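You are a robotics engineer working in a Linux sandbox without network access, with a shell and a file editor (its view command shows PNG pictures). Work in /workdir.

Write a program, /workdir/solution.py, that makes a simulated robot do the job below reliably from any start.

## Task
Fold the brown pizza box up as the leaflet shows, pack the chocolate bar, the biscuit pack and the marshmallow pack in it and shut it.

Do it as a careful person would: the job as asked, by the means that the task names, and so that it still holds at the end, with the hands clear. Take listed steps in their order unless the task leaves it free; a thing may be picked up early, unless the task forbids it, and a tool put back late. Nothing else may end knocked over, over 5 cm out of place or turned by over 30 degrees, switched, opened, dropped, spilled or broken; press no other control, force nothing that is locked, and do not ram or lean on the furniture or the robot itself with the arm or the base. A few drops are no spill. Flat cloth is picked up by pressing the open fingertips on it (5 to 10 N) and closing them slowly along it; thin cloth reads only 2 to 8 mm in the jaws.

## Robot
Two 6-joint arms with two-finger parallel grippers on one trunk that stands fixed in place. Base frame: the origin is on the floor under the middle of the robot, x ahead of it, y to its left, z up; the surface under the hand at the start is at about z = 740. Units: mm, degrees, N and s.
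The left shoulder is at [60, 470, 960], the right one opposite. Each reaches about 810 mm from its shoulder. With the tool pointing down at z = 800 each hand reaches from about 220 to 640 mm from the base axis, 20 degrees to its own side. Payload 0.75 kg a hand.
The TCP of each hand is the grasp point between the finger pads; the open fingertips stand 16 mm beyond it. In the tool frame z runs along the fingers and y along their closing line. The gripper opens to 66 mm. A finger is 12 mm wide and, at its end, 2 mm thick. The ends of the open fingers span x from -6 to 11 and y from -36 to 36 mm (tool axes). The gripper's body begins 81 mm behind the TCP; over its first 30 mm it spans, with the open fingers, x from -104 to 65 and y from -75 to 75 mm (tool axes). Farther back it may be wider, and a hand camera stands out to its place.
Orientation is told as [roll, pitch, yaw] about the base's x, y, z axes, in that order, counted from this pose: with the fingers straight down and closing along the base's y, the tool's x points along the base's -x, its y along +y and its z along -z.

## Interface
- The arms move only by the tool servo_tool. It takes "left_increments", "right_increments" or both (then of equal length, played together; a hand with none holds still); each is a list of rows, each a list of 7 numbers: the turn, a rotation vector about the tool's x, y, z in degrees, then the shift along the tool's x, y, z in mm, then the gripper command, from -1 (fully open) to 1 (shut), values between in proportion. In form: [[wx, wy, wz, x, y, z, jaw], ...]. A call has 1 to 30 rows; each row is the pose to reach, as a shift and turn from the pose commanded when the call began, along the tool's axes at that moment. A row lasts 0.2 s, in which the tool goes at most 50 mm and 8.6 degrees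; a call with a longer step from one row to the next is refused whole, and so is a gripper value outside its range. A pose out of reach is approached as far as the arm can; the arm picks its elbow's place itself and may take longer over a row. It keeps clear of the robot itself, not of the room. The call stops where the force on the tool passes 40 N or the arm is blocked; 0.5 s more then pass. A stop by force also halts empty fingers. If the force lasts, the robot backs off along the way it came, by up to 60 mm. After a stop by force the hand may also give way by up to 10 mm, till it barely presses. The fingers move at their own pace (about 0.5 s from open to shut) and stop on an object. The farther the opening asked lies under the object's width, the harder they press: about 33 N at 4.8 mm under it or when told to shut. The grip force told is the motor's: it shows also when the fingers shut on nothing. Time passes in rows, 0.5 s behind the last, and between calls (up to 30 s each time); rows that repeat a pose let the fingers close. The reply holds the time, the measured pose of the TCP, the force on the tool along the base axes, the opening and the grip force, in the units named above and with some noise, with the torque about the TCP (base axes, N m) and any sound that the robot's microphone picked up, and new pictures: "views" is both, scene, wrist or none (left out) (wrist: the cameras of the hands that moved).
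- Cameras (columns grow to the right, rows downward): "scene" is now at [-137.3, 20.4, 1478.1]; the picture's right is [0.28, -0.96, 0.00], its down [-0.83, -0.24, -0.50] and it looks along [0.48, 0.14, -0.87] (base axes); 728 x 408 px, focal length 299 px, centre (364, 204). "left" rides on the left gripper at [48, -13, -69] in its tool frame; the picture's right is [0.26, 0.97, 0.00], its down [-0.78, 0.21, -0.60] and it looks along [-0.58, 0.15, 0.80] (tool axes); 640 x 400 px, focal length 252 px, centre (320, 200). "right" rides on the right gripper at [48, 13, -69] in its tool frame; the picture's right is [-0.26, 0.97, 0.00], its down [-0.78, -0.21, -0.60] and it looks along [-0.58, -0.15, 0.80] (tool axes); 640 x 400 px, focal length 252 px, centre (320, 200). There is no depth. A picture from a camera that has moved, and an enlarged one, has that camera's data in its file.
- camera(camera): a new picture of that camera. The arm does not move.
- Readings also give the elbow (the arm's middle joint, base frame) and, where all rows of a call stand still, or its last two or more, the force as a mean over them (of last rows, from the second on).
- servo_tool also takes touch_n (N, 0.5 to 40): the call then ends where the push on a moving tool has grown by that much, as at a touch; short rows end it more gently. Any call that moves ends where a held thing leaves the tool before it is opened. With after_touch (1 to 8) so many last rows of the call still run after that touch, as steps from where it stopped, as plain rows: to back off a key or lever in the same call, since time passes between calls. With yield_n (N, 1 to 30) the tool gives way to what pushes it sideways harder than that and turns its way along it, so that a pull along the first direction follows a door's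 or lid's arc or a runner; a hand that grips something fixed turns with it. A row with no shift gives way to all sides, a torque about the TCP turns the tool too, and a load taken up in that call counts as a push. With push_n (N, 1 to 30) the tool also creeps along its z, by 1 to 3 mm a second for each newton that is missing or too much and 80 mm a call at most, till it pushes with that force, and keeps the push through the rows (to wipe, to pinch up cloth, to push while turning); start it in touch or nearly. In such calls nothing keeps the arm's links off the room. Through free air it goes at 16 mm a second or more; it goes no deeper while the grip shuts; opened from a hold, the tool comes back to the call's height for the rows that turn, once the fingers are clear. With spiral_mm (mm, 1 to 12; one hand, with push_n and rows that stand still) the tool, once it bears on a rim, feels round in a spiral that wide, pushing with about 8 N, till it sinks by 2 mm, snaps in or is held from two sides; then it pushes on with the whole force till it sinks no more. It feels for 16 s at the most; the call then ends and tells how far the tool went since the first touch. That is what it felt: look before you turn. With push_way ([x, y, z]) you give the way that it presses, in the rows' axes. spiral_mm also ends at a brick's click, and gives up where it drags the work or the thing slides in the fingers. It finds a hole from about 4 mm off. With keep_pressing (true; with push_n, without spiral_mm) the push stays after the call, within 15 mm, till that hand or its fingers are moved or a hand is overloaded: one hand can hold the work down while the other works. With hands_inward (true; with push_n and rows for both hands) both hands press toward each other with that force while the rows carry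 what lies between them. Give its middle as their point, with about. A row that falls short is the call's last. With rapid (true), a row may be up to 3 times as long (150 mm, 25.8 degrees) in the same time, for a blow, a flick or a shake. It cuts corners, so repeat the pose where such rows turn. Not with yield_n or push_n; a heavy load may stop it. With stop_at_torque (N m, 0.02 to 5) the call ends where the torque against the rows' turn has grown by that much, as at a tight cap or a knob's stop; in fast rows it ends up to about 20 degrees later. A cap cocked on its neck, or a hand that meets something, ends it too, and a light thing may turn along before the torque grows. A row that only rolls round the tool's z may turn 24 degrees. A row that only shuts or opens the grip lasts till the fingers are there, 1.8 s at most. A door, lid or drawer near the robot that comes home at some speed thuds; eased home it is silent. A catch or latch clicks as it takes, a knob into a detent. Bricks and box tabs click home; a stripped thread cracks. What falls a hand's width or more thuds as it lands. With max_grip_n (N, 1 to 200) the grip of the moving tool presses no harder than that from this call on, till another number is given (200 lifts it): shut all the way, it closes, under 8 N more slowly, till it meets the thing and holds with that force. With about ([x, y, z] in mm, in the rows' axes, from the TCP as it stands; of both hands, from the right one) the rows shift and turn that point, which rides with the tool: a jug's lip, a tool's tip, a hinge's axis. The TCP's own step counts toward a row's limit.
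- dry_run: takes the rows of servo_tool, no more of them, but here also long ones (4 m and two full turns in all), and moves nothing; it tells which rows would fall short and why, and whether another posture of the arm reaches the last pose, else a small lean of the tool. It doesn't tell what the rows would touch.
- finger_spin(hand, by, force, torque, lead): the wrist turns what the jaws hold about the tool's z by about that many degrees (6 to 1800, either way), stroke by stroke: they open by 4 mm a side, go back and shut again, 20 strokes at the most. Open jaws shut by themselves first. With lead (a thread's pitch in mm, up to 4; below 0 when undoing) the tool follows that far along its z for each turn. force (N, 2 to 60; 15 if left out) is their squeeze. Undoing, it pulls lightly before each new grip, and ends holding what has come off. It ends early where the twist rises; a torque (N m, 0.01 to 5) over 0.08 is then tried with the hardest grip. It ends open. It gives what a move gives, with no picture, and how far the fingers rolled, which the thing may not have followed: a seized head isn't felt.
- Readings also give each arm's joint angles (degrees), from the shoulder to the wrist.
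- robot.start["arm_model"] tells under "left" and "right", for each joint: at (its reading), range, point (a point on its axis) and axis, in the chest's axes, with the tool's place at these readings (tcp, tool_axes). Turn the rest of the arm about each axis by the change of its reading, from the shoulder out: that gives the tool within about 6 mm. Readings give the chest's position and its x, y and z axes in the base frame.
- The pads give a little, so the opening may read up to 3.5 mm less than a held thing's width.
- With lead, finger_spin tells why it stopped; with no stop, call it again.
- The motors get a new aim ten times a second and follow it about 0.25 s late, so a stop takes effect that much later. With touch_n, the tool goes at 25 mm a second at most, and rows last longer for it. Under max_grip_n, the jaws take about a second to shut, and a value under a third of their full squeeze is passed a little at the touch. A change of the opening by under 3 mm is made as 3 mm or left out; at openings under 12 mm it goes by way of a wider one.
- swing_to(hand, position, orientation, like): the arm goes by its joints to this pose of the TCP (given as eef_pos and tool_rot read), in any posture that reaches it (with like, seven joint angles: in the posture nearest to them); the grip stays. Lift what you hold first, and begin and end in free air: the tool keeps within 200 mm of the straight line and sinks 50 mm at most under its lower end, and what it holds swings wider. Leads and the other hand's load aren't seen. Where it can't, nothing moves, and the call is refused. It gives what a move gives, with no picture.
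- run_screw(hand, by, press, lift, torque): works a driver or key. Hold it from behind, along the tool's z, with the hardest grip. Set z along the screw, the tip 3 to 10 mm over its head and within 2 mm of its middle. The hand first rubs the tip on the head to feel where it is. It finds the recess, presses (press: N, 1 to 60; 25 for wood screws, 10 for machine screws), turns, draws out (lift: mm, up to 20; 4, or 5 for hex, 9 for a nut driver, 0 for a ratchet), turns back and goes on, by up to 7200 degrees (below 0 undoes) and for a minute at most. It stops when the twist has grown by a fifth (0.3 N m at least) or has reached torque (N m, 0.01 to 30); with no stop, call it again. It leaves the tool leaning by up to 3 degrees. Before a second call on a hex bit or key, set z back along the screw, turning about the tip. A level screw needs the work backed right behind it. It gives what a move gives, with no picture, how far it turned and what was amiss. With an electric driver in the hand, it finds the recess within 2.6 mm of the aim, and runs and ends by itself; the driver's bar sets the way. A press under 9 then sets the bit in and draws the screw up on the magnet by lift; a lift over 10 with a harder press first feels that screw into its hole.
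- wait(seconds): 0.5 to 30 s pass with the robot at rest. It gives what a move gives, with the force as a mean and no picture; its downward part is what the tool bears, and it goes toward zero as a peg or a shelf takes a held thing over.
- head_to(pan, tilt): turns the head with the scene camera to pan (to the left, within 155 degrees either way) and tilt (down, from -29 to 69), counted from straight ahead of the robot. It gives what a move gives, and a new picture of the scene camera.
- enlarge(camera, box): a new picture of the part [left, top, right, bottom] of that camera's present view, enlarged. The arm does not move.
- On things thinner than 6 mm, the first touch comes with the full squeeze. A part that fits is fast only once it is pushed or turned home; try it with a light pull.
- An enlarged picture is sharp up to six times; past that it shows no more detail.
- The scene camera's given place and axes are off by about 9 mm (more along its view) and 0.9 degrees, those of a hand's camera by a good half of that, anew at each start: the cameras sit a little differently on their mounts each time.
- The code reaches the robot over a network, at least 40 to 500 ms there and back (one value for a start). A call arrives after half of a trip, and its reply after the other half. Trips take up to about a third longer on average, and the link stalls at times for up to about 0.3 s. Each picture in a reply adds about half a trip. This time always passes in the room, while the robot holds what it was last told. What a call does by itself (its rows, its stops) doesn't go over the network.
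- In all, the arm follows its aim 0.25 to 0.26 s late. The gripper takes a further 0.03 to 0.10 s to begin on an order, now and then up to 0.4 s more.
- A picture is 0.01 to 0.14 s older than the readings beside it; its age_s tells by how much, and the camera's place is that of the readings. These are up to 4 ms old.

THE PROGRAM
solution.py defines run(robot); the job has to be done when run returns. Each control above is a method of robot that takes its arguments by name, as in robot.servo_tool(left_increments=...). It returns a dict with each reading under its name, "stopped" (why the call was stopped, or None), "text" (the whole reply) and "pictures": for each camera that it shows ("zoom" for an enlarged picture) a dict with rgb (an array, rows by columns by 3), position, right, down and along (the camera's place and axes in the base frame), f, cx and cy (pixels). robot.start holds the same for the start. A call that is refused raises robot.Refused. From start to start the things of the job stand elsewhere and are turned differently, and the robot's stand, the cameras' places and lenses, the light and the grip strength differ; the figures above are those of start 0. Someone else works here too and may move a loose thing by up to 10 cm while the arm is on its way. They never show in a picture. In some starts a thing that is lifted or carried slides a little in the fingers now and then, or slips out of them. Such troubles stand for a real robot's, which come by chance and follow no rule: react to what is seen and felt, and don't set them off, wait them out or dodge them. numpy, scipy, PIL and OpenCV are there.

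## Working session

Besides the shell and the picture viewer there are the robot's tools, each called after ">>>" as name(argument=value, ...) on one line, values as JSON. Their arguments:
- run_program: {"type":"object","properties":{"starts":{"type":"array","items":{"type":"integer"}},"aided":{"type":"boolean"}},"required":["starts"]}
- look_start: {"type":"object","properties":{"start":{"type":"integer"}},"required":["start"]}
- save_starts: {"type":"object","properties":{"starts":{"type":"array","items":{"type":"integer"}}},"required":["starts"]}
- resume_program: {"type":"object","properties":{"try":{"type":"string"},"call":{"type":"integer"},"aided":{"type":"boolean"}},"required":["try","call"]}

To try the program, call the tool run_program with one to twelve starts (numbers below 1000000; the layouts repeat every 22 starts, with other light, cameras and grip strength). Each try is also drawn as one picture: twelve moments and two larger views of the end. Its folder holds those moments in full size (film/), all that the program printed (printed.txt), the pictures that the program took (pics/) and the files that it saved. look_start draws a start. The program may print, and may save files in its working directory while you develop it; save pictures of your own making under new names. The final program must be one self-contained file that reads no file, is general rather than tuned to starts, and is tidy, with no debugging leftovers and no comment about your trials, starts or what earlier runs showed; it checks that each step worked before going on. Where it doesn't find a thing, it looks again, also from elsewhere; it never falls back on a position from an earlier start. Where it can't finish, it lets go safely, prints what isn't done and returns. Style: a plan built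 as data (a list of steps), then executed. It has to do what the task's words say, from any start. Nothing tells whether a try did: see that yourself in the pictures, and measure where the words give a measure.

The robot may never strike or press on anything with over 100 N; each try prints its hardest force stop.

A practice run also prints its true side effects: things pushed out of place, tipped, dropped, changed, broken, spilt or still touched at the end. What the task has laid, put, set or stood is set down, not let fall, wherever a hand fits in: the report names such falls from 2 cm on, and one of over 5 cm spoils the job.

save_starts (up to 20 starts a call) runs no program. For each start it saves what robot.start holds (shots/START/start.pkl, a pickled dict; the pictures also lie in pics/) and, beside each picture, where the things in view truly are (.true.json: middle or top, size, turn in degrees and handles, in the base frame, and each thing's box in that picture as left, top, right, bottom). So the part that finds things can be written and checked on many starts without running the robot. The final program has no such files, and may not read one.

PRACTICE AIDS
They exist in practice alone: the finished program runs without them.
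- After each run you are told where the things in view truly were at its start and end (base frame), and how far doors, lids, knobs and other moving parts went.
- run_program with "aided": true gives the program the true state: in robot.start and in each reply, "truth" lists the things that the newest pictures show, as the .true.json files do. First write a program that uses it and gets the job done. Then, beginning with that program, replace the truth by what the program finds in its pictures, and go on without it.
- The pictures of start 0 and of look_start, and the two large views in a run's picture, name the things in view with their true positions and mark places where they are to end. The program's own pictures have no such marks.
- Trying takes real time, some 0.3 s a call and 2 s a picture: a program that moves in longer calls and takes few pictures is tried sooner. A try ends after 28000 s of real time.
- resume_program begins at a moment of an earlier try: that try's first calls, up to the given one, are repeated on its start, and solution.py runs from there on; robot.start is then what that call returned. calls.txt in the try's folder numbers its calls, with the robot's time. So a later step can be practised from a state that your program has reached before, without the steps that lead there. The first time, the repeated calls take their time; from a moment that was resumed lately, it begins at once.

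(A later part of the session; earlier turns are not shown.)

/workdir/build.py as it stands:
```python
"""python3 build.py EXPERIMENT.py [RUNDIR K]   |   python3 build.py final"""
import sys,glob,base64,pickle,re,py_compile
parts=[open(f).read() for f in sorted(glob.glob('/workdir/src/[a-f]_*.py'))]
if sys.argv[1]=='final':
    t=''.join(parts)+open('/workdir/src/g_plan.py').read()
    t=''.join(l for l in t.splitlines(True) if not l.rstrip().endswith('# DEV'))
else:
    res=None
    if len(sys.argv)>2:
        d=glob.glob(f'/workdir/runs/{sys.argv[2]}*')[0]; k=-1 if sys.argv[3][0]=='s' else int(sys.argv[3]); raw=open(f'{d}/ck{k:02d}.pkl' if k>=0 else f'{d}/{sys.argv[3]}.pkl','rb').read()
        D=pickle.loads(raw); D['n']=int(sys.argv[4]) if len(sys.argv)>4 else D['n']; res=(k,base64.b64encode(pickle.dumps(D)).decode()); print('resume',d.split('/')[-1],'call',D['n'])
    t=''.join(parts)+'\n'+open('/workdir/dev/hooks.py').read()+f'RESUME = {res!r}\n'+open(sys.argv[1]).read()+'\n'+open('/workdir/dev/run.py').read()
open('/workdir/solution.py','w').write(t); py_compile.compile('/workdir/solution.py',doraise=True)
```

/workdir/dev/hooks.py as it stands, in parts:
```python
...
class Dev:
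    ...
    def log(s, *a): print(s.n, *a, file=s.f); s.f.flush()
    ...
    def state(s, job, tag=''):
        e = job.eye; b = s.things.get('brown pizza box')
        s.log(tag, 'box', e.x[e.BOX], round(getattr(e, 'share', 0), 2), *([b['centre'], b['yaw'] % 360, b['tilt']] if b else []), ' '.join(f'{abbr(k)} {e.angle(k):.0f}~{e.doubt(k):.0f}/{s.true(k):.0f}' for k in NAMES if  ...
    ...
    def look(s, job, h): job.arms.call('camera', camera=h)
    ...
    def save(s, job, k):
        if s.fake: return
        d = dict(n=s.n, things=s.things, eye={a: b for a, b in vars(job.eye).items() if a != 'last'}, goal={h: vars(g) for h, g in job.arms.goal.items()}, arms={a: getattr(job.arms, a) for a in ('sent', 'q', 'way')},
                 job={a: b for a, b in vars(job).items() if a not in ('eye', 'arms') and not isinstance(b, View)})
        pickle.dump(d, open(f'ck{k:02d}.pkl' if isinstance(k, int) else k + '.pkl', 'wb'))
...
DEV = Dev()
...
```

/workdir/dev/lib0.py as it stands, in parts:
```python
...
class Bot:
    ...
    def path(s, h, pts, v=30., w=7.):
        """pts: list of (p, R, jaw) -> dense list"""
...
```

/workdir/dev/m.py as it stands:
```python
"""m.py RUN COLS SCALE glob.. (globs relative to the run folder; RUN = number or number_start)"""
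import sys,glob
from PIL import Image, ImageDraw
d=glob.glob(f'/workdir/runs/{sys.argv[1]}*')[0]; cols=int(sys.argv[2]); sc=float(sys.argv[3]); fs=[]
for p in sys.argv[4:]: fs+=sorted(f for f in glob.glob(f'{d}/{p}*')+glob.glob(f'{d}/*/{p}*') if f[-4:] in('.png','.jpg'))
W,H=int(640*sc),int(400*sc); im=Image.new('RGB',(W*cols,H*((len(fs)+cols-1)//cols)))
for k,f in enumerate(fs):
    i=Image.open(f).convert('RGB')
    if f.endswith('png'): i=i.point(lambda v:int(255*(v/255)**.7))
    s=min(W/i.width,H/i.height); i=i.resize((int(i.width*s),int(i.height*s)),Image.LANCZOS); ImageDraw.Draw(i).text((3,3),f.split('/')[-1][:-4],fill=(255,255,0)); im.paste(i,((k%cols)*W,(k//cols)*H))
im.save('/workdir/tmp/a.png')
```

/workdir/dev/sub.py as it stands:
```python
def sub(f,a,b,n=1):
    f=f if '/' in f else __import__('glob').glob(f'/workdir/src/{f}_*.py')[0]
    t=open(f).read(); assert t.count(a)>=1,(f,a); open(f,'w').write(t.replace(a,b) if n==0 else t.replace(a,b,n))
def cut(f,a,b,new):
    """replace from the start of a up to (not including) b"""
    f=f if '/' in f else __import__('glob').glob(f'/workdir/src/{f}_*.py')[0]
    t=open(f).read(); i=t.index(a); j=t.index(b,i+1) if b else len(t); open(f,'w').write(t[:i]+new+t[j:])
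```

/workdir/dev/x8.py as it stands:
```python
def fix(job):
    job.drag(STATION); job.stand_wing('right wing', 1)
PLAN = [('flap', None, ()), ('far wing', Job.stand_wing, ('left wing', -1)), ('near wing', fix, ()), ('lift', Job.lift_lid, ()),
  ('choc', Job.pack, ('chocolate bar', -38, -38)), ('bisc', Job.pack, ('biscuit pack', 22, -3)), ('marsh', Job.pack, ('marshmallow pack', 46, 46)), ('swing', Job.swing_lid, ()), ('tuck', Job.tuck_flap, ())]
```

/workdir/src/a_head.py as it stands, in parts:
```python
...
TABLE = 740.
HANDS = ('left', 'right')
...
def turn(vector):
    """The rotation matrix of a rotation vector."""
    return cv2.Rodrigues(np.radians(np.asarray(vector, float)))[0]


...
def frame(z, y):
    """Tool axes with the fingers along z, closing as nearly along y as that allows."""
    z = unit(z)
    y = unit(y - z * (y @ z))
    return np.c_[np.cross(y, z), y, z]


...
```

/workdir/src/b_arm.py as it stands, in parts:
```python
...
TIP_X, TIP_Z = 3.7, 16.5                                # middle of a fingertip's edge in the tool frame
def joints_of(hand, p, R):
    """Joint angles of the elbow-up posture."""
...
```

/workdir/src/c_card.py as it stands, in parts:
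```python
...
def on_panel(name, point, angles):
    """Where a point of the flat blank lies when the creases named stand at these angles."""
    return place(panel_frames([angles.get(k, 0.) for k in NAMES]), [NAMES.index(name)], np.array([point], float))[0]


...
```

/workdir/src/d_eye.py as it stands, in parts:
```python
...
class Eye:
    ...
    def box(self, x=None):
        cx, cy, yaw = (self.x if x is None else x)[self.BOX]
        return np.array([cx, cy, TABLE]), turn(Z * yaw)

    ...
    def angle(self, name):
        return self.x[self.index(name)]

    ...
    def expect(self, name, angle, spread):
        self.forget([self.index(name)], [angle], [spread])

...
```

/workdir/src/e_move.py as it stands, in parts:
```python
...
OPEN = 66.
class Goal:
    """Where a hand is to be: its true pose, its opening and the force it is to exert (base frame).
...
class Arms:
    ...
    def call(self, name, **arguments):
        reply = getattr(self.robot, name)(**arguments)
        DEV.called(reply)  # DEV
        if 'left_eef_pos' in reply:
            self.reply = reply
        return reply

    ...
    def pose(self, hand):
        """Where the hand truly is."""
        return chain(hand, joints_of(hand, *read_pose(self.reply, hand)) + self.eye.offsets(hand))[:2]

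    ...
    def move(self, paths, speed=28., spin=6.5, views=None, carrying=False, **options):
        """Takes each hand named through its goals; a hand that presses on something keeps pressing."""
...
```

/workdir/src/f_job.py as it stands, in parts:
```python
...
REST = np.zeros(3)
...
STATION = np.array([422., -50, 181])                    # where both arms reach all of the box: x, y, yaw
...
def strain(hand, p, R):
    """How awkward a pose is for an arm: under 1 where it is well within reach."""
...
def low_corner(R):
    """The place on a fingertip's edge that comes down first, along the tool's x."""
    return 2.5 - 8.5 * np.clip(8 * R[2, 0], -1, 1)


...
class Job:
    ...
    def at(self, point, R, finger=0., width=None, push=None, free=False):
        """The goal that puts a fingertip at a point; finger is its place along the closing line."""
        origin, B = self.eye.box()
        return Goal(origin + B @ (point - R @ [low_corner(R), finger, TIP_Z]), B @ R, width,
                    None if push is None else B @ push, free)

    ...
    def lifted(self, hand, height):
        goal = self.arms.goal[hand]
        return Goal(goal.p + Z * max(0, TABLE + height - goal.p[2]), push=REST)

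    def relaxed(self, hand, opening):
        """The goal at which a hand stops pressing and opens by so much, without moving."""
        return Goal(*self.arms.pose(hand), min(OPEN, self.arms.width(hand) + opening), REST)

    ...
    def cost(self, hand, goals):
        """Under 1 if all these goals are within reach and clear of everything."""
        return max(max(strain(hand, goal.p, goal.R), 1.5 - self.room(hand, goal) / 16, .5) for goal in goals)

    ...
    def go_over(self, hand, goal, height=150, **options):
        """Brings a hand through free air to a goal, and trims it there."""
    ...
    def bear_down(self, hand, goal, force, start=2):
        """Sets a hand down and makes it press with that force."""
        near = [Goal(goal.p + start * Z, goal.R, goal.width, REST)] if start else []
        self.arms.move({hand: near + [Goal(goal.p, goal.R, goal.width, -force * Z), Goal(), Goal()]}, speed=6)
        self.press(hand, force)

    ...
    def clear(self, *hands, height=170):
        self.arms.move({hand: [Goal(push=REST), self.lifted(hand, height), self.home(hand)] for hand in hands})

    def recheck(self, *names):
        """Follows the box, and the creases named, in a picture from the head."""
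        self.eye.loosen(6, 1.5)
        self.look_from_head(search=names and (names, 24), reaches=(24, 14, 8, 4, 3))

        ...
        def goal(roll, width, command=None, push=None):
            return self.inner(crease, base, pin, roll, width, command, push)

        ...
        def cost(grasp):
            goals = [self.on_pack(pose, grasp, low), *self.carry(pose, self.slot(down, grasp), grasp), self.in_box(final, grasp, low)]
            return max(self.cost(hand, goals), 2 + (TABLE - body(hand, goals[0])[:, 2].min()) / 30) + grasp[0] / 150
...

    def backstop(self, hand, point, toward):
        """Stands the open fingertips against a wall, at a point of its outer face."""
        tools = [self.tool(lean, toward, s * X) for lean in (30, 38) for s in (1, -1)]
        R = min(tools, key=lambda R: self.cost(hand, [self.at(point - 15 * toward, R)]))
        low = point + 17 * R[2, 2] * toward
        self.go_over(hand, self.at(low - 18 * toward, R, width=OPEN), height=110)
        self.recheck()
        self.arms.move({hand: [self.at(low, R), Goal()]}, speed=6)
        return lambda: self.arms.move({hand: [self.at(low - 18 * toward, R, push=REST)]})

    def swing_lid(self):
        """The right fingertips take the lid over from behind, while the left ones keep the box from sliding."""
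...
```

View /workdir/tmp/a.png

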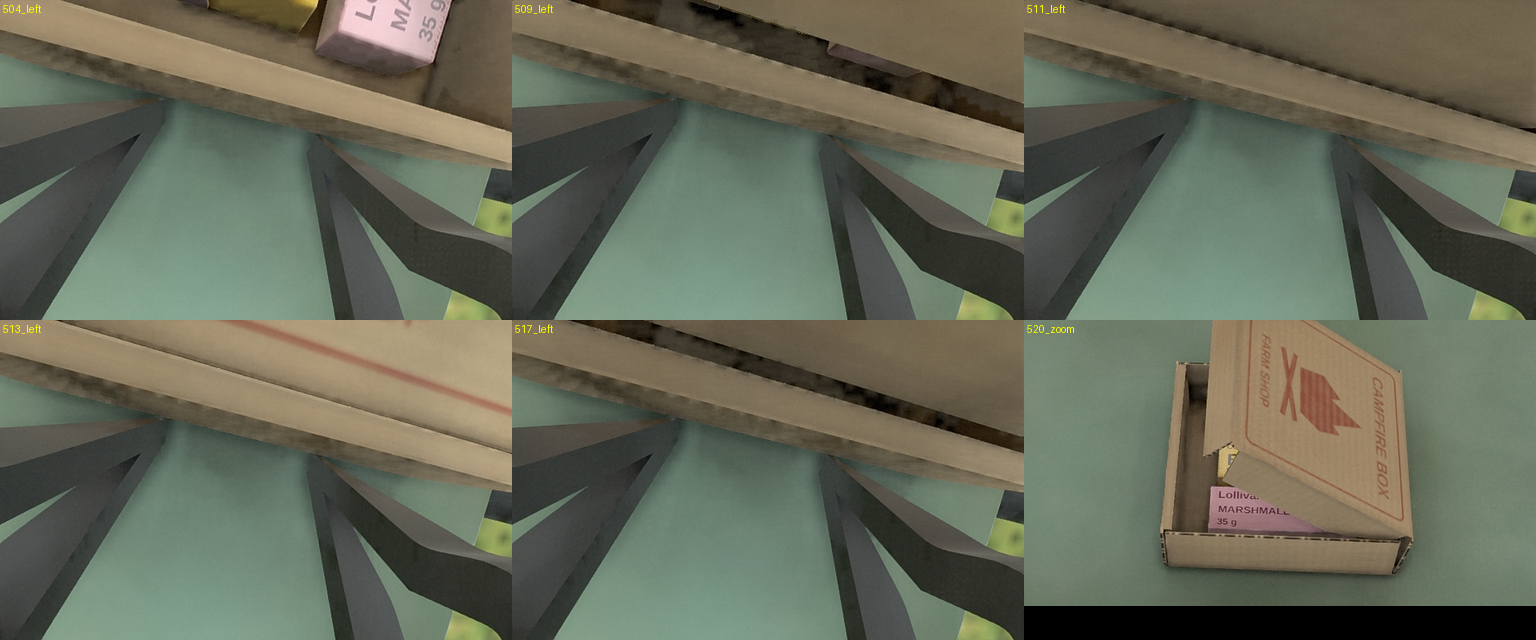

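```bash
cd /workdir && cat dev/sub.py dev/fake2.py; cat > tmp/q.py <<'E'
import glob,numpy as np
exec(''.join(open(f).read() for f in sorted(glob.glob('/workdir/src/[a-f]_*.py'))))
np.set_printoptions(precision=1,suppress=True,linewidth=200)
o,B=np.array([*STATION[:2],TABLE]),turn(Z*STATION[2])
def tool(lean,toward,closing): return frame(turn(np.cross(toward, Z) * lean) @ -Z, closing)
for lean in (35,45,55):
  for veer in (0,15,30):
    for s in (1,-1):
        t=turn(Z*veer)@Y
        z=turn(np.cross(t,Z)*lean)@-Z
        R=frame(z,s*np.cross(X,z))
        out=[]
        for P in ([0,-95,150],[0,-83,58]):
            p=o+B@(np.array(P)-R@[2.5,0,TIP_Z]); out+=[np.int32(joints_of('left',p,B@R)),round(strain('left',p,B@R),2)]
        print(lean,veer,s,R[:,0],*out)
E
python3 tmp/q.py
```

```text
def sub(f,a,b,n=1):
    f=f if '/' in f else __import__('glob').glob(f'/workdir/src/{f}_*.py')[0]
    t=open(f).read(); assert t.count(a)>=1,(f,a); open(f,'w').write(t.replace(a,b) if n==0 else t.replace(a,b,n))
def cut(f,a,b,new):
    """replace from the start of a up to (not including) b"""
    f=f if '/' in f else __import__('glob').glob(f'/workdir/src/{f}_*.py')[0]
    t=open(f).read(); i=t.index(a); j=t.index(b,i+1) if b else len(t); open(f,'w').write(t[:i]+new+t[j:])
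"""kinematics-only stand-in: python3 dev/fake2.py START..  (reach, step size, clearance, python errors of solution.py)"""
import sys,os,pickle,json,numpy as np
os.chdir('/workdir/tmp'); sys.path.insert(0,'/workdir/dev'); import body
from scipy.spatial.transform import Rotation as Rot
from scipy.spatial import cKDTree
class Fake:
    class Refused(Exception): pass
    def __init__(s,n,G):
        s.G=G; s.start=pickle.load(open(f'/workdir/shots/{n}/start.pkl','rb')); d={}
        for c in ['scene','left','right']:
            for x in json.load(open(f'/workdir/shots/{n}/pics/000_{c}.true.json'))['things']: d[x['name']]=x
        s.things=d; b=d['brown pizza box']; s.fake_box=[*b['centre'][:2],b['yaw']%360]
        s.st=dict(s.start,left_grasp_force=10,right_grasp_force=10); s.n=0; s.w={'left':66,'right':66}; s.P={h:G['read_pose'](s.st,h) for h in s.w}; s.rows=0; s.pics=0; s.msgs=[]
    def resume(s,job):
        for h in s.w: s.P[h]=job.arms.sent[h]=(job.arms.goal[h].p,job.arms.goal[h].R); s.w[h]=job.arms.goal[h].width
        job.eye.x[:30]=0
    def chk(s,h,p,R):
        G=s.G; q=G['joints_of'](h,p,R); D=np.linalg.norm(p-199.8*R[:,2]-G['SHOULDER'][h]); bad=[]
        if D>600: bad.append(f'far{D:.0f}')
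        if q[4]<8 or q[4]>125: bad.append('pitch')
        if q[1]+78.8>69.5: bad.append('sh')
        if abs(q[3])>170 or abs(q[5])>172: bad.append(f'roll{q[3]:.0f},{q[4]:.0f},{q[5]:.0f}')
        p0,R0=s.P[h]
        if np.linalg.norm(p-p0)>49.5 or np.linalg.norm(G['turn_of'](R@R0.T))>8.55: bad.append('STEP')
        o=G['OTHER'][h]; A=body.cloud(h,p,R,s.w[h])
        if np.linalg.norm(p-s.P[o][0])<400:
            d=body.clearance(A,body.cloud(o,*s.P[o],s.w[o]))
            if d<15: bad.append(f'hands{d:.0f}'); os.environ.get('V') and print(s.n,h,round(d),p.round(),R[:,0].round(1),s.P[o][0].round(),s.P[o][1][:,0].round(1))
        if A[0][:,2].min()<745: bad.append(f'table{A[0][:,2].min():.0f}')
        Q=np.vstack(A)
        if ((Q[:,0]<178)&(Q[:,2]<895)).any(): bad.append('plate')
        s.P[h]=(p,R); s.st[h+'_eef_pos']=list(p); s.st[h+'_tool_rot']=list(Rot.from_matrix(R@G['DOWN']).as_euler('xyz',degrees=True)); s.st[h+'_grip_width']=s.w[h]
        return f'{s.n}{h[0]}:{",".join(bad)}' if bad else None
    def out(s):
        r=dict(s.st); r['pictures']=dict(s.start['pictures']); r['pictures']['zoom']=r['pictures']['scene']; return r
    def servo_tool(s,**k):
        s.n+=1; P=dict(s.P); ms={}; s.pics+=bool(k.get('views'))
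        n=len(k.get('left_increments') or k['right_increments']); s.rows+=n
        for i in range(n):
            for h in ('left','right'):
                if h+'_increments' in k:
                    r=k[h+'_increments'][i]; p,R=P[h]; s.w[h]=max(2,33*(1-r[6])); m=s.chk(h,p+R@r[3:6],R@Rot.from_rotvec(np.radians(r[:3])).as_matrix())
                    if m: ms.setdefault(h,[]).append(m)
        for m in ms.values(): s.msgs.append(m[len(m)//2])
        return s.out()
    def __getattr__(s,name):
        def f(**k): s.n+=1; s.pics+=1; return s.out()
        return f
for n in (sys.argv[1:] if sys.argv[1]!='all' else range(22)):
    G={'__name__':'x'}; exec(compile(open('/workdir/solution.py').read(),'solution.py','exec'),G)
    f=Fake(int(n),G); G['run'](f); print('start',n,'calls',f.n,'pics',f.pics,'s',f.rows//5,' '.join(f.msgs[:14]),len(f.msgs) or '')
35 0 1 [-1.  0. -0.] [-40 -50  75 -36  46 160] 0.93 [-41 -39  77 -45  36 170] 1.09
35 0 -1 [1. 0. 0.] [-39 -49  74 -36  46 -19] -0.06 [-40 -39  75 -44  37  -9] 0.28
35 15 1 [-1.  -0.1  0.1] [-43 -53  81 -30  34 154] 0.83 [-44 -42  82 -42  24 167] 1.04
35 15 -1 [ 1.   0.1 -0.1] [-42 -53  80 -30  35 -25] 0.34 [-43 -42  81 -42  25 -12] 0.71
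35 30 1 [-1.  -0.1  0.2] [-47 -55  84 -14  27 138] 0.64 [-48 -44  85 -23  15 147] 1.07
35 30 -1 [ 1.   0.1 -0.2] [-46 -55  84 -15  27 -41] 0.62 [-47 -44  85 -24  15 -32] 1.05
45 0 1 [-1.  0. -0.] [-37 -51  82 -55  41 179] 1.22 [ -38  -39   82  -68   35 -164] 1.0
45 0 -1 [1. 0. 0.] [-37 -50  81 -55  42  -1] 0.09 [-38 -39  81 -68  36  14] 0.31
45 15 1 [-1.  -0.1  0.1] [-41 -55  89 -57  27 179] 1.22 [ -42  -43   89  -82   21 -153] 0.83
45 15 -1 [ 1.   0.1 -0.1] [-40 -55  88 -56  27  -1] 0.62 [-42 -42  88 -81  22  25] 0.81
45 30 1 [-0.9 -0.2  0.3] [-46 -57  93 -42  13 162] 1.14 [ -47  -44   93 -111    8 -128] 1.3
45 30 -1 [ 0.9  0.2 -0.3] [-45 -57  93 -42  13 -16] 1.12 [ -47  -44   92 -107    8   48] 1.29
55 0 1 [-1.  0. -0.] [ -34  -50   87  -76   43 -160] 0.93 [ -36  -37   86  -89   40 -143] 0.67
55 0 -1 [1. 0. 0.] [-34 -49  86 -75  43  19] 0.05 [-35 -37  85 -88  40  35] 0.14
55 15 1 [-1.  -0.2  0.1] [ -39  -55   96  -91   27 -148] 0.74 [ -40  -41   94 -114   29 -122] 0.55
55 15 -1 [ 1.   0.2 -0.1] [-39 -54  95 -90  28  30] 0.61 [ -40  -41   93 -113   29   56] 0.55
55 30 1 [-0.9 -0.3  0.3] [ -45  -57  100 -124   13 -119] 1.14 [ -46  -43   99 -153   22  -89] 1.06
55 30 -1 [ 0.9  0.3 -0.3] [ -45  -57  100 -120   13   58] 1.13 [ -46  -43   98 -151   22   89] 1.03
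```

```bash
cd /workdir
python3 - <<'E'
import sys; sys.path.insert(0,'dev')
from sub import *
cut('f','    def backstop(self',None,'''    def swing_lid(self, end):
        """The right fingertips take the lid over from behind, and hold it at that angle."""
        arms, hand = self.arms, 'right'
        start = self.eye.angle('back'), self.eye.angle('lid')

        def pushing(style, back, lid, radius=130., off=0.):
            (steep, side), L = style, turn(X * (back + lid))
            R = self.tool(np.interp(back + lid, (70, 150), (steep, 35)), -Y, side * X)
            corner = 8.5 * np.clip(8 * R[:, 0] @ L[:, 2], -1, 1)
            point = on_panel('lid', (0, 147.5 + radius + corner * np.sign(R[2, 0]), -off), dict(back=back, lid=lid))
            return self.at(point - R[:, 0] * (2.5 + corner - low_corner(R)), R, width=OPEN)
        style = min(((steep, side) for steep in (50, 56, 62) for side in (1, -1)), key=lambda style: self.cost(
            hand, [pushing(style, *start, 215, 16), pushing(style, *start, 130, 16), pushing(style, 88, 8), pushing(style, 90, end)]) - style[0] / 200)
        DEV.log('style', style, np.array(start))  # DEV
        self.go_over(hand, pushing(style, *start, 215, 16), height=200)
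        arms.move({hand: [pushing(style, *start, 130, 16)] + [pushing(style, *pose) for pose in np.linspace(start, (88, 8), 10)]
                   + [pushing(style, *pose) for pose in np.linspace((88, 8), (90, end), 12)] + [Goal(), Goal()]}, speed=14)
        DEV.hand(self, hand, 'over', 'back', 'lid', 'flap', 'right wing', 'left wing')  # DEV
        self.eye.expect('back', 89, 2)
        self.eye.expect('lid', end, 3)
        self.recheck()
        DEV.state(self, 'swung')  # DEV

    def back_up(self):
        """Stands the right fingertips against the top of the back wall."""
        R = min((self.tool(38, -Y, side * X) for side in (1, -1)), key=lambda R: self.cost('right', [self.at(np.array([0, 125, 35]), R)]))
        low = np.array([0, 98.7, 46]) - 17 * R[:, 0] * np.sign(R[2, 0])
        self.go_over('right', self.at(low + 18 * Y, R, width=OPEN), height=150)
        self.arms.move({'right': [self.at(low, R), Goal()]}, speed=6)
        return lambda: self.at(low + 18 * Y, R, push=REST)

    def tuck_flap(self, fold=105.):
        """The left fingertip folds the flap in and draws it down behind the front wall; the right ones back the box."""
        arms, hand = self.arms, 'left'
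        start = np.array([self.eye.angle('lid'), self.eye.angle('flap')])
        R = self.tool(45, Y, -Y)
        names = 'back', 'lid', 'flap', 'right wing', 'left wing'  # DEV
        DEV.log(R[:, 0])  # DEV

        def guiding(lid, flap, off=0.):
            point = on_panel('flap', (0, 331 + 26, -off - 1), dict(back=89, lid=lid, flap=flap))
            return self.at(point, R, width=0, push=turn(X * (89 + lid + flap)) @ Z * max(0, flap - start[1]) * .15 * (not off))

        def guide(poses, speed):
            goals = [guiding(*pose) for pose in poses]
            arms.move({hand: goals + [Goal(), Goal()], 'right': [Goal(push=-goal.push * [1, 1, 0]) for goal in goals]}, speed=speed)
            DEV.look(self, hand); DEV.hand(self, hand, 'guided', *names); DEV.hand(self, 'right')  # DEV
        self.go_over(hand, guiding(*start, 20), height=200)
        DEV.look(self, hand); DEV.hand(self, hand, 'above', *names)  # DEV
        arms.move({hand: [guiding(*start), guiding(*start + [4, 10]), Goal()]}, speed=6)
        DEV.look(self, hand); DEV.hand(self, hand, 'taken', *names)  # DEV
        step_back = self.back_up()
        self.recheck()
        DEV.hand(self, 'right', 'backed', *names); DEV.state(self)  # DEV
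        guide(np.linspace(start + [4, 10], (70, fold), 10), 8)
        self.eye.expect('lid', 70, 3)
        self.eye.expect('flap', fold, 5)
        self.recheck()
        DEV.state(self)  # DEV
        guide([(lid, fold) for lid in (70, 73, 76, 79, 82)], 5)
        arms.move({hand: [Goal(guiding(82, fold, 25).p + 3 * Z, push=REST), Goal(), self.lifted(hand, 130)], 'right': [Goal(push=REST)]}, speed=6)
        DEV.look(self, hand); DEV.hand(self, hand, 'off', *names)  # DEV
        self.go_over(hand, self.at(np.array([0, -70, 110]), R), height=0)
        self.bear_down(hand, self.at(np.array([0, -70, 52]), R), 10, start=8)
        arms.move({hand: [Goal()] * 25})
        DEV.look(self, hand); DEV.hand(self, hand, 'pressed', *names)  # DEV
        arms.move({hand: [self.relaxed(hand, 0), self.lifted(hand, 130)]}, speed=8)
        DEV.look(self, hand); DEV.hand(self, hand, 'off', *names)  # DEV
        arms.move({'right': [step_back()]})
        self.clear(*HANDS)
        self.eye.expect('back', 90, 3)
        self.eye.expect('lid', 88, 6)
        self.eye.expect('flap', 90, 3)
        self.recheck('lid')
        DEV.state(self)  # DEV
        arms.call('wait', seconds=30); self.recheck('lid')  # DEV
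''')
sub('dev/x8.py',"Job.swing_lid, ()","Job.swing_lid, (62,)")
E
python3 build.py dev/x8.py 065 6 && V=1 python3 dev/fake2.py 14 && cut -c1-170 tmp/log.txt
```

```text
resume 065_start14 call 428
start 14 calls 30 pics 14 s 45  
429 == 7 swing
429 style (50, 1) [25.5 -1.1]
432 over r [-33 -10 111] [ 33 -10 111] F [0 0 0] w 66.0 g 10 back 26.4 lid -1.7 flap 52.2 rw 97.9 lw 96.7
433 swung box [426.  -50.3 177.9] 0.92 [425.0, -45.0, 741.0] 178.0 0 back 89~5/26 lid 62~6/-2 flap 54~0/52 rbe 84~0/84 rw 98~1/98 lbe 87~0/87 lw 98~0/97
433 ck7 box [426.  -50.3 177.9] 0.92 [425.0, -45.0, 741.0] 178.0 0 back 89~5/26 lid 62~6/-2 flap 54~0/52 rbe 84~0/84 rw 98~1/98 lbe 87~0/87 lw 98~0/97
433 == 8 tuck
433 [1. 0. 0.]
435 above l [  0 -95 151] [  0 -97 150] F [0 0 0] w 2 g 10 back 26.4 lid -1.7 flap 52.2 rw 97.9 lw 96.7
437 taken l [  0 -90 116] [  0 -91 115] F [0 0 0] w 2 g 10 back 26.4 lid -1.7 flap 52.2 rw 97.9 lw 96.7
440 backed r [-33 112  36] [ 33 112  36] F [0 0 0] w 66.0 g 10 back 26.4 lid -1.7 flap 52.2 rw 97.9 lw 96.7
440  box [426.  -50.3 177.9] 0.92 [425.0, -45.0, 741.0] 178.0 0 back 89~7/26 lid 62~8/-2 flap 54~0/52 rbe 84~0/84 rw 98~1/98 lbe 87~0/87 lw 98~0/97
442 guided l [  0 -78  93] [  0 -80  92] F [0 0 0] w 2 g 10 back 26.4 lid -1.7 flap 52.2 rw 97.9 lw 96.7
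442  r [-33 112  36] [ 33 112  36] F [0 0 0] w 66.0 g 10
443  box [426.  -50.3 177.9] 0.92 [425.0, -45.0, 741.0] 178.0 0 back 89~9/26 lid 70~6/-2 flap 105~5/52 rbe 84~0/84 rw 98~1/98 lbe 87~0/87 lw 98~0/97
445 guided l [  0 -83  56] [  0 -84  54] F [0 0 0] w 2 g 10 back 26.4 lid -1.7 flap 52.2 rw 97.9 lw 96.7
445  r [-33 112  36] [ 33 112  36] F [0 0 0] w 66.0 g 10
447 off l [  0 -83 119] [  0 -84 118] F [0 0 0] w 2 g 10 back 26.4 lid -1.7 flap 52.2 rw 97.9 lw 96.7
451 pressed l [  0 -69  53] [  0 -71  51] F [0 0 0] w 2 g 10 back 26.4 lid -1.7 flap 52.2 rw 97.9 lw 96.7
453 off l [  0 -69 119] [  0 -71 118] F [0 0 0] w 2 g 10 back 26.4 lid -1.7 flap 52.2 rw 97.9 lw 96.7
456  box [426.  -50.3 177.9] 0.92 [425.0, -45.0, 741.0] 178.0 0 back 90~6/26 lid 88~8/-2 flap 90~3/52 rbe 84~0/84 rw 98~1/98 lbe 87~0/87 lw 98~0/97
458 ck8 box [426.  -50.3 177.9] 0.92 [425.0, -45.0, 741.0] 178.0 0 back 90~8/26 lid 88~9/-2 flap 90~3/52 rbe 84~0/84 rw 98~1/98 lbe 87~0/87 lw 98~0/97
```

>>> resume_program(try="065_start14", call=428, aided=true)

```text
start 14: the program ran to its end; ended at 1146 s after 32 calls; force stops 0; side effects: none; picture: runs/066_start14/film.png
truly, at the start (base frame, mm): brown pizza box middle [388.0, -53.0, 741.0], turned -176.0 degrees; chocolate bar middle [351.0, 333.0, 748.0], turned -100.0 degrees; brown pizza box inside top [388.0, -54.0, 743.0], turned -176.0 degrees; biscuit pack middle [461.0, 275.0, 751.0], turned -115.0 degrees; marshmallow pack middle [577.0, 292.0, 751.0], turned 71.0 degrees; brown pizza box right side middle [271.0, -61.0, 741.0], turned to 0.0 degrees (shut 90.0, open 0.0); brown pizza box right back ear middle [280.0, -183.0, 741.0], turned to 0.0 degrees (shut 90.0, open 0.0); brown pizza box right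 front ear middle [262.0, 61.0, 741.0], turned to -0.0 degrees (shut 90.0, open 0.0); brown pizza box front wall middle [379.0, 69.0, 741.0], turned to -0.0 degrees (shut 90.0, open 0.0); brown pizza box back wall middle [397.0, -174.0, 741.0], turned to -0.0 degrees (shut 90.0, open 0.0); brown pizza box wall top middle [376.0, 98.0, 741.0], turned to -0.0 degrees (shut 90.0, open 0.0); brown pizza box inner wall middle [374.0, 127.0, 741.0], turned to 0.0 degrees (shut 90.0, open 0.0); brown pizza box left side middle [505.0, -44.0, 741.0], turned to 0.0 degrees (shut 90.0, open 0.0); brown pizza box right lid wing middle [299.0, -303.0, 741.0], turned to 0.0 degrees (shut 90.0, open 0.0); brown pizza box left back ear middle [514.0, -165.0, 741.0], turned to 0.0 degrees (shut 90.0, open 0.0); brown pizza box left front ear middle [495.0, 78.0, 741.0], turned to -0.0 degrees (shut 90.0, open 0.0)
truly, at the end (base frame, mm): brown pizza box middle [425.0, -27.0, 741.0], turned 177.0 degrees; chocolate bar middle [471.0, -38.0, 751.0], turned -93.0 degrees; brown pizza box inside top [425.0, -28.0, 743.0], turned 177.0 degrees; biscuit pack middle [430.0, -34.0, 754.0], turned -93.0 degrees; marshmallow pack middle [380.0, -31.0, 754.0], turned 87.0 degrees; brown pizza box lid flap middle [420.0, -133.0, 975.0], turned to 53.1 degrees (shut 90.0, open 0.0); brown pizza box right lid wing middle [336.0, -129.0, 874.0], turned to 97.3 degrees (shut 90.0, open 0.0); brown pizza box lid middle [419.0, -154.0, 871.0], turned to 43.7 degrees (shut 90.0, open 0.0); brown pizza box left lid wing middle [505.0, -138.0, 874.0], turned to 96.6 degrees (shut 90.0, open 0.0); brown pizza box wall top middle [430.0, 67.0, 793.0], turned to 90.5 degrees (shut 90.0, open 0.0);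 brown pizza box right back ear middle [358.0, -118.0, 767.0], turned to 86.6 degrees (shut 90.0, open 0.0); brown pizza box back wall middle [420.0, -140.0, 761.0], turned to 48.4 degrees (shut 90.0, open 0.0); brown pizza box front wall middle [430.0, 70.0, 767.0], turned to 89.4 degrees (shut 90.0, open 0.0); brown pizza box inner wall middle [430.0, 63.0, 767.0], turned to 88.7 degrees (shut 90.0, open 0.0); brown pizza box left back ear middle [484.0, -124.0, 767.0], turned to 87.4 degrees (shut 90.0, open 0.0)
truly, parts that move: brown pizza box right side turns from 90 (shut) to 0 (open) degrees: 0 at the start, 0 to 89.7 on the way, 89.5 at the end; brown pizza box right back ear turns from 90 (shut) to 0 (open) degrees: 0 at the start, 0 to 90 on the way, 86.6 at the end; brown pizza box right front ear turns from 90 (shut) to 0 (open) degrees: -0 at the start, -0 to -0 on the way, -0 at the end; brown pizza box front wall turns from 90 (shut) to 0 (open) degrees: -0 at the start, -0 to 89.4 on the way, 89.4 at the end; brown pizza box back wall turns from 90 (shut) to 0 (open) degrees: -0 at the start, -0 to 90.5 on the way, 48.4 at the end; brown pizza box wall top turns from 90 (shut) to 0 (open) degrees: -0 at the start, -0 to 90.6 on the way, 90.5 at the end; brown pizza box inner wall turns from 90 (shut) to 0 (open) degrees: 0 at the start, 0 to 88.7 on the way, 88.7 at the end; brown pizza box left side turns from 90 (shut) to 0 (open) degrees: 0 at the start, 0 to 90.2 on the way, 90.2 at the end
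```

```bash
cd /workdir; ./L 066; ls runs/066*/pics | grep png | tr '\n' ' '; python3 dev/m.py 066 4 0.6 '4*_left' '5*_left' '4*_zoom' '5*_zoom'
```

```text
0 TEXT ['4.14 times; it has an f, cx and cy of its own']
429 == 7 swing
429 style (50, 1) [25.5 -1.1]
432 over r [-37 -8 114] [29 -8 113] F [4 4 2] w 66.0 g 0.1 back 90.5 lid 53.4 flap 52.2 rw 97.8 lw 96.7
433 swung box [425.4 -50.2 177. ] 0.24 [425.0, -24.0, 741.0] 177.0 0 lid 61~4/54 flap 54~0/52 rbe 84~0/90 rw 98~1/98 lw 98~0/97
433 ck7 box [425.4 -50.2 177. ] 0.24 [425.0, -24.0, 741.0] 177.0 0 lid 61~4/54 flap 54~0/52 rbe 84~0/90 rw 98~1/98 lw 98~0/97
433 == 8 tuck
433 [1. 0. 0.]
435 above l [-1 -95 154] [-1 -95 154] F [0 0 3] w 0.0 g 17.1 back 90.4 lid 54.1 flap 56.2 rw 97.8 lw 96.7
437 taken l [-2 -91 121] [-2 -91 121] F [0 -1 1] w 0.0 g 17.2 back 84.6 lid 69.3 flap 67.4 rw 97.6 lw 96.7
440 backed r [-35 124 38] [31 124 37] F [3 2 1] w 66.0 g 0.1 back 84.6 lid 69.3 flap 67.3 rw 97.6 lw 96.7
440 box [426.6 -39.5 176.9] 0.88 [426.0, -34.0, 741.0] 177.0 0 back 86~1/85 lid 68~1/69 flap 54~0/67 rbe 84~0/89 rw 98~1/98 lbe 87~0/89 lw 98~0/97
442 guided l [0 -77 95] [0 -77 95] F [3 -5 0] w 0.0 g 17.7 back 85.6 lid 74.7 flap 79.8 rw 97.5 lw 96.7
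442 r [-32 119 38] [34 120 38] F [0 2 -3] w 66.0 g 0.0
443 box [425.2 -48.2 177.2] 0.9 [425.0, -43.0, 741.0] 178.0 0 back 87~0/86 lid 73~1/75 flap 105~5/80 rbe 84~0/89 rw 98~1/98 lbe 87~0/89 lw 98~0/97
445 guided l [4 -73 62] [4 -73 62] F [-2 0 1] w 0.0 g 17.4 back 76.6 lid 49.4 flap 79.8 rw 97.3 lw 96.6
445 r [-32 111 39] [34 111 38] F [0 1 -1] w 66.0 g 0.0
447 off l [1 -85 116] [1 -85 116] F [0 0 -3] w 0.0 g 17.4 back 63.2 lid 46.3 flap 53.1 rw 97.3 lw 96.6
453 pressed l [3 -74 41] [3 -74 41] F [-3 3 8] w 0.0 g 17.0 back 62.8 lid 46.3 flap 53.1 rw 97.3 lw 96.6
455 off l [0 -71 114] [0 -71 114] F [0 0 -3] w 0.0 g 17.6 back 62.6 lid 46.3 flap 53.1 rw 97.3 lw 96.6
458 box [426.2 -31.9 176.9] 0.7 [425.0, -27.0, 741.0] 177.0 0 back 89~4/48 lid -6~5/44 flap 90~3/53 rbe 84~0/87 rw 98~1/97 lbe 87~0/87 lw 98~0/97
460 ck8 box [426.3 -31.9 176.9] 0.61 [425.0, -27.0, 741.0] 177.0 0 back 89~5/48 lid -6~7/44 flap 90~3/53 rbe 84~0/87 rw 98~1/97 lbe 87~0/87 lw 98~0/97
495_zoom.png 496_scene.png 500_zoom.png 502_left.png 504_left.png 507_zoom.png 509_left.png 510_zoom.png 512_left.png 514_left.png 520_left.png 523_left.png 526_zoom.png 528_zoom.png 
```

View /workdir/tmp/a.png

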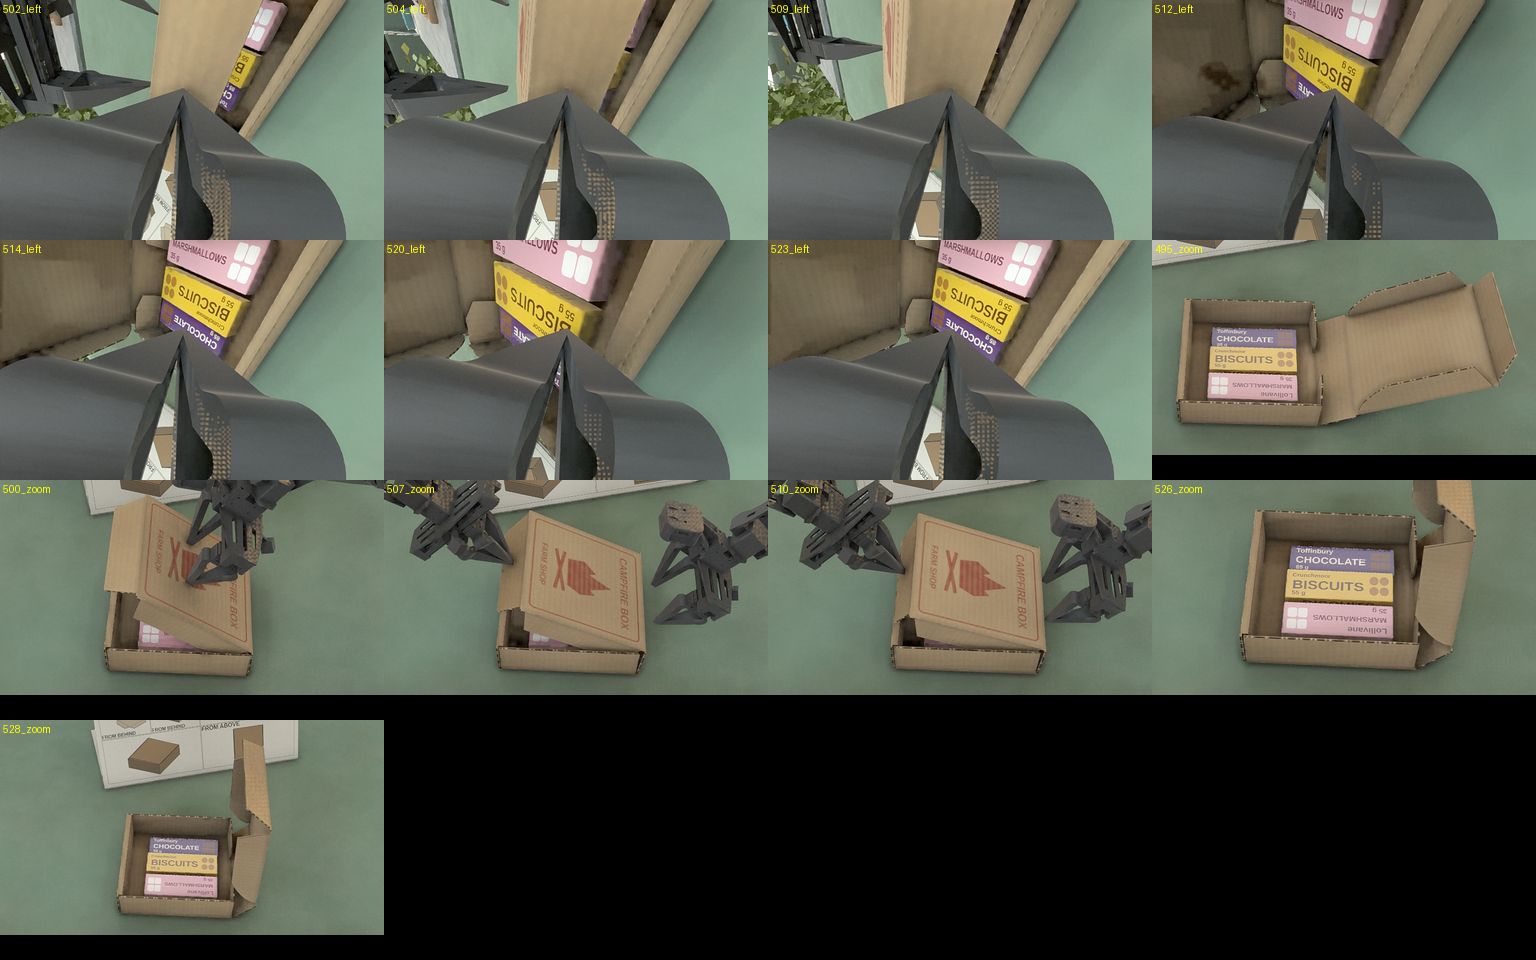

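```bash
cd /workdir && ls runs/066*/film; sed -n '436,450p' runs/066*/calls.txt; python3 - <<'E'
from PIL import Image
import glob
fs=sorted(glob.glob('/workdir/runs/066*/film/*'))
print(Image.open(fs[0]).size)
a=Image.open(glob.glob('/workdir/runs/066*/pics/509_left.png')[0]).point(lambda v:int(255*(v/255)**.7)); b=Image.open(glob.glob('/workdir/runs/066*/pics/510_zoom.png')[0]).point(lambda v:int(255*(v/255)**.7))
im=Image.new('RGB',(640+b.width,410)); im.paste(a,(0,0)); im.paste(b,(640,0)); im.save('/workdir/tmp/a.png')
E
```

```text
00_829s.png
01_874s.png
02_874s.png
03_920s.png
04_970s.png
05_970s.png
06_1025s.png
07_1025s.png
08_1050s.png
09_1108s.png
10_1108s.png
11_1146s.png
436 1073.0 s servo_tool
437 1073.1 s camera
438 1076.7 s servo_tool
439 1078.1 s servo_tool
440 1078.3 s enlarge
441 1081.8 s servo_tool
442 1082.0 s camera
443 1082.2 s enlarge
444 1085.5 s servo_tool
445 1085.7 s camera
446 1090.0 s servo_tool
447 1090.2 s camera
448 1092.0 s servo_tool
449 1095.3 s servo_tool
450 1096.8 s servo_tool
(640, 400)
```

View /workdir/tmp/a.png

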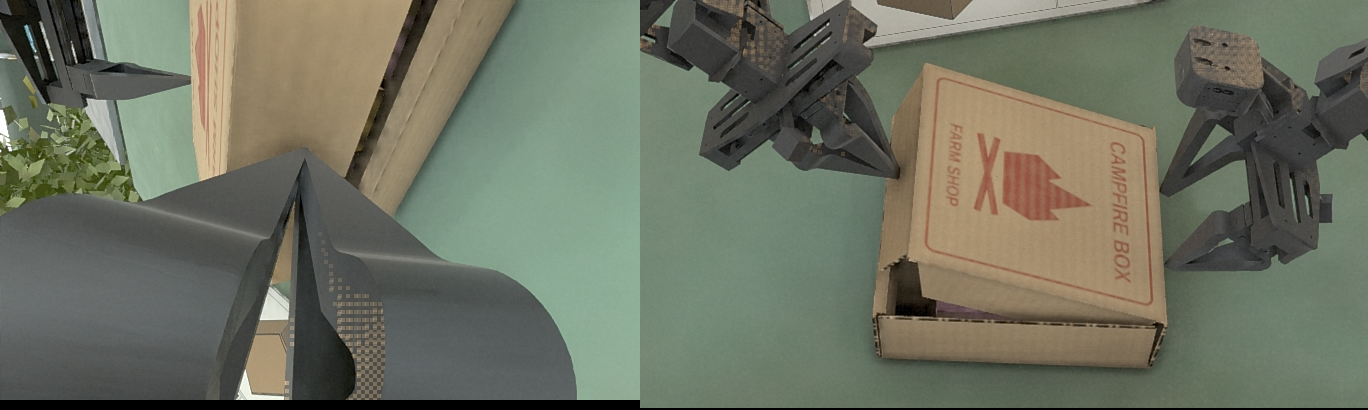

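```bash
cd /workdir
python3 - <<'E'
import sys; sys.path.insert(0,'dev')
from sub import *
sub('f','''        start = self.eye.angle('back'), self.eye.angle('lid')

        def pushing(style''','''        start, R = (self.eye.angle('back'), self.eye.angle('lid')), self.tool(45, Y, -Y)
        self.go_over('left', self.at(np.array([0, -115, 30]), R, width=0), height=110)
        arms.move({'left': [self.at(np.array([0, -100, 28]), R), Goal()]}, speed=6)

        def pushing(style''')
sub('f','''        self.eye.expect('back', 89, 2)
        self.eye.expect('lid', end, 3)
        self.recheck()
''','''        self.eye.expect('back', 89, 2)
        self.eye.expect('lid', end, 3)
        self.eye.expect('flap', self.eye.angle('flap'), 2)
        arms.move({'left': [self.at(np.array([0, -140, 55]), R), self.at(np.array([0, -140, 150]), R)]})
        self.recheck()
''')
cut('f','    def back_up(self',None,'''    def tip(self, hand, x, finger=0.):
        """Where a place on the fingertips' edge truly is, in the box frame."""
        (p, R), (origin, B) = self.arms.pose(hand), self.eye.box()
        return B.T @ (p + R @ [x, finger, TIP_Z] - origin)

    def back_up(self):
        """Stands the right fingertips against the top of the back wall; gives the place on them that touches it."""
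        R = min((self.tool(38, -Y, side * X) for side in (1, -1)), key=lambda R: self.cost('right', [self.at(np.array([0, 125, 35]), R)]))
        self.go_over('right', self.at(np.array([0, 135, 36]), R, width=OPEN), height=150)
        self.eye.expect('back', 86, 3)
        self.recheck()
        wall = on_panel('back', (0, 141, 0), {'back': self.eye.angle('back')})
        self.arms.move({'right': [self.at(wall - 17 * R[:, 0] * np.sign(R[2, 0]), R), Goal()]}, speed=6)
        return 5 - low_corner(R)

    def tuck_flap(self, fold=106.):
        """One left fingertip folds the flap in, the other takes the lid down; the right ones back the box."""
        arms, hand, radius, width = self.arms, 'left', 23., 33.
        rest, R = self.eye.angle('flap'), self.tool(45, Y, -Y)
        names = 'back', 'lid', 'flap', 'right wing', 'left wing'  # DEV

        def on_flap(lid, flap, off=0.):
            return on_panel('flap', (0, 331 + radius, -off), dict(back=90, lid=lid, flap=flap))

        def guiding(lid, flap, off=0., shift=0., down=0.):
            push = turn(X * (90 + lid + flap)) @ Z * max(0, flap - rest) * .16 - down * Z
            return self.at(on_flap(lid, flap, off) + shift * Y, R, width / 2, width, push)

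        def guide(poses, shift, down=0., speed=6):
            goals = [guiding(*pose, 0, shift, down) for pose in poses]
            arms.move({hand: goals + [Goal(), Goal()], 'right': [Goal(push=-goal.push * [1, 1, 0]) for goal in goals]}, speed=speed)
            DEV.look(self, hand); DEV.hand(self, hand, f'guided {shift:.1f}', *names); DEV.hand(self, 'right')  # DEV
            return self.tip(hand, 2.5, width / 2) - on_flap(*poses[-1]) - (self.tip('right', corner)[1] - 98.2) * Y
        start = np.array([self.eye.angle('lid'), rest])
        self.go_over(hand, guiding(*start, 20), height=160)
        DEV.look(self, hand); DEV.hand(self, hand, 'above', *names)  # DEV
        arms.move({hand: [guiding(*start), guiding(*start + [4, 10]), Goal()]}, speed=6)
        DEV.look(self, hand); DEV.hand(self, hand, 'taken', *names)  # DEV
        corner = self.back_up()
        DEV.hand(self, 'right', 'backed', *names); DEV.state(self)  # DEV
        shift = self.tip('right', corner)[1] - 98.2
        miss = guide(np.linspace(start + [4, 10], (71, fold), 10), shift, speed=8)
        for _ in range(3):
            DEV.log('miss', miss)  # DEV
            if miss[1] > -1:
                break
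            shift -= miss[1]
            miss = guide([(71, fold)], shift)
        for lid in (75, 79, 83):
            miss = guide([(lid, fold - 1)], shift, 2)
            DEV.log('miss', miss)  # DEV
        top = self.tip(hand, 2.5, -width / 2)
        arms.move({hand: [self.at(top, self.tool(lean, Y, -Y), -width / 2, push=-2 * Z) for lean in (35, 25, 15, 5, -3)] + [Goal()], 'right': [Goal(push=REST)]}, spin=5)
        DEV.look(self, hand); DEV.hand(self, hand, 'rolled', *names)  # DEV
        self.bear_down(hand, self.at(np.r_[top[:2], 52], self.tool(-3, Y, -Y), -width / 2), 8, start=6)
        arms.move({hand: [Goal()] * 25})
        DEV.look(self, hand); DEV.hand(self, hand, 'pressed', *names)  # DEV
        arms.move({hand: [self.relaxed(hand, 0), self.lifted(hand, 130)]}, speed=8)
        DEV.look(self, hand); DEV.hand(self, hand, 'off', *names)  # DEV
        arms.move({'right': [Goal(arms.goal['right'].p + self.eye.box()[1] @ Y * 20)]})
        self.clear(*HANDS)
        self.eye.expect('back', 90, 3)
        self.eye.expect('lid', 88, 6)
        self.eye.expect('flap', 90, 3)
        self.recheck('lid')
        DEV.state(self)  # DEV
        arms.call('wait', seconds=30); self.recheck('lid')  # DEV
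''')
E
python3 build.py dev/x8.py 065 6 && V=1 python3 dev/fake2.py 14 && cut -c1-70 tmp/log.txt
```

```text
resume 065_start14 call 428
start 14 calls 35 pics 15 s 46 32l:far608 1
429 == 7 swing
431 style (50, 1) [25.5 -1.1]
434 over r [-33 -10 111] [ 33 -10 111] F [0 0 0] w 66.0 g 10 back 26.4
436 swung box [426.  -50.3 177.9] 0.92 [425.0, -45.0, 741.0] 178.0 0 b
436 ck7 box [426.  -50.3 177.9] 0.92 [425.0, -45.0, 741.0] 178.0 0 bac
436 == 8 tuck
438 above l [  0 -72 171] [  0 -95 148] F [0 0 0] w 33.0 g 10 back 26.
440 taken l [  0 -66 137] [  0 -90 113] F [0 0 0] w 33.0 g 10 back 26.
443 backed r [-33 115  35] [ 33 115  35] F [0 0 0] w 66.0 g 10 back 26
443  box [426.  -50.3 177.9] 0.92 [425.0, -45.0, 741.0] 178.0 0 back 8
445 guided 3.1 l [  0 -53 112] [  0 -76  89] F [0 0 0] w 33.0 g 10 bac
445  r [-33 115  35] [ 33 115  35] F [0 0 0] w 66.0 g 10
445 miss [ 0. -0. -0.]
447 guided 3.1 l [  0 -56 100] [  0 -79  77] F [0 0 0] w 33.0 g 10 bac
447  r [-33 115  35] [ 33 115  35] F [0 0 0] w 66.0 g 10
447 miss [ 0. -0. -0.]
449 guided 3.1 l [  0 -57  88] [  0 -80  64] F [0 0 0] w 33.0 g 10 bac
449  r [-33 115  35] [ 33 115  35] F [0 0 0] w 66.0 g 10
449 miss [ 0. -0. -0.]
451 guided 3.1 l [  0 -57  75] [  0 -81  52] F [0 0 0] w 33.0 g 10 bac
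451  r [-33 115  35] [ 33 115  35] F [0 0 0] w 66.0 g 10
451 miss [ 0. -0.  0.]
453 rolled l [  0 -57  75] [  0 -90  77] F [0 0 0] w 33.0 g 10 back 26
456 pressed l [  0 -57  52] [  0 -90  54] F [0 0 0] w 33.0 g 10 back 2
458 off l [  0 -57 113] [  0 -90 114] F [0 0 0] w 33.0 g 10 back 26.4 
461  box [426.  -50.3 177.9] 0.92 [425.0, -45.0, 741.0] 178.0 0 back 9
463 ck8 box [426.  -50.3 177.9] 0.92 [425.0, -45.0, 741.0] 178.0 0 bac
```

```bash
cd /workdir && python3 - <<'E'
import sys; sys.path.insert(0,'dev')
from sub import *
sub('f','for lid in (75, 79, 83):','for lid in (75, 79, 82):')
cut('f','        arms.move({hand: [self.at(top, self.tool(lean, Y, -Y)','        arms.move({hand: [Goal()] * 25})','''        path = [self.at(top, self.tool(lean, Y, -Y), -w / 2, w, -2 * Z) for lean, w in ((38, 33), (31, 33), (25, 37), (22, 44), (22, 51), (22, 58))]
        arms.move({hand: path + [Goal()], 'right': [Goal(push=REST)]}, spin=4)
        DEV.look(self, hand); DEV.hand(self, hand, 'rolled', *names)  # DEV
        self.bear_down(hand, self.at(np.r_[top[:2], 52], self.tool(22, Y, -Y), -29), 7, start=6)
''')
E
python3 build.py dev/x8.py 065 6 && V=1 python3 dev/fake2.py 14
```

```text
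resume 065_start14 call 428
start 14 calls 35 pics 15 s 46  
```

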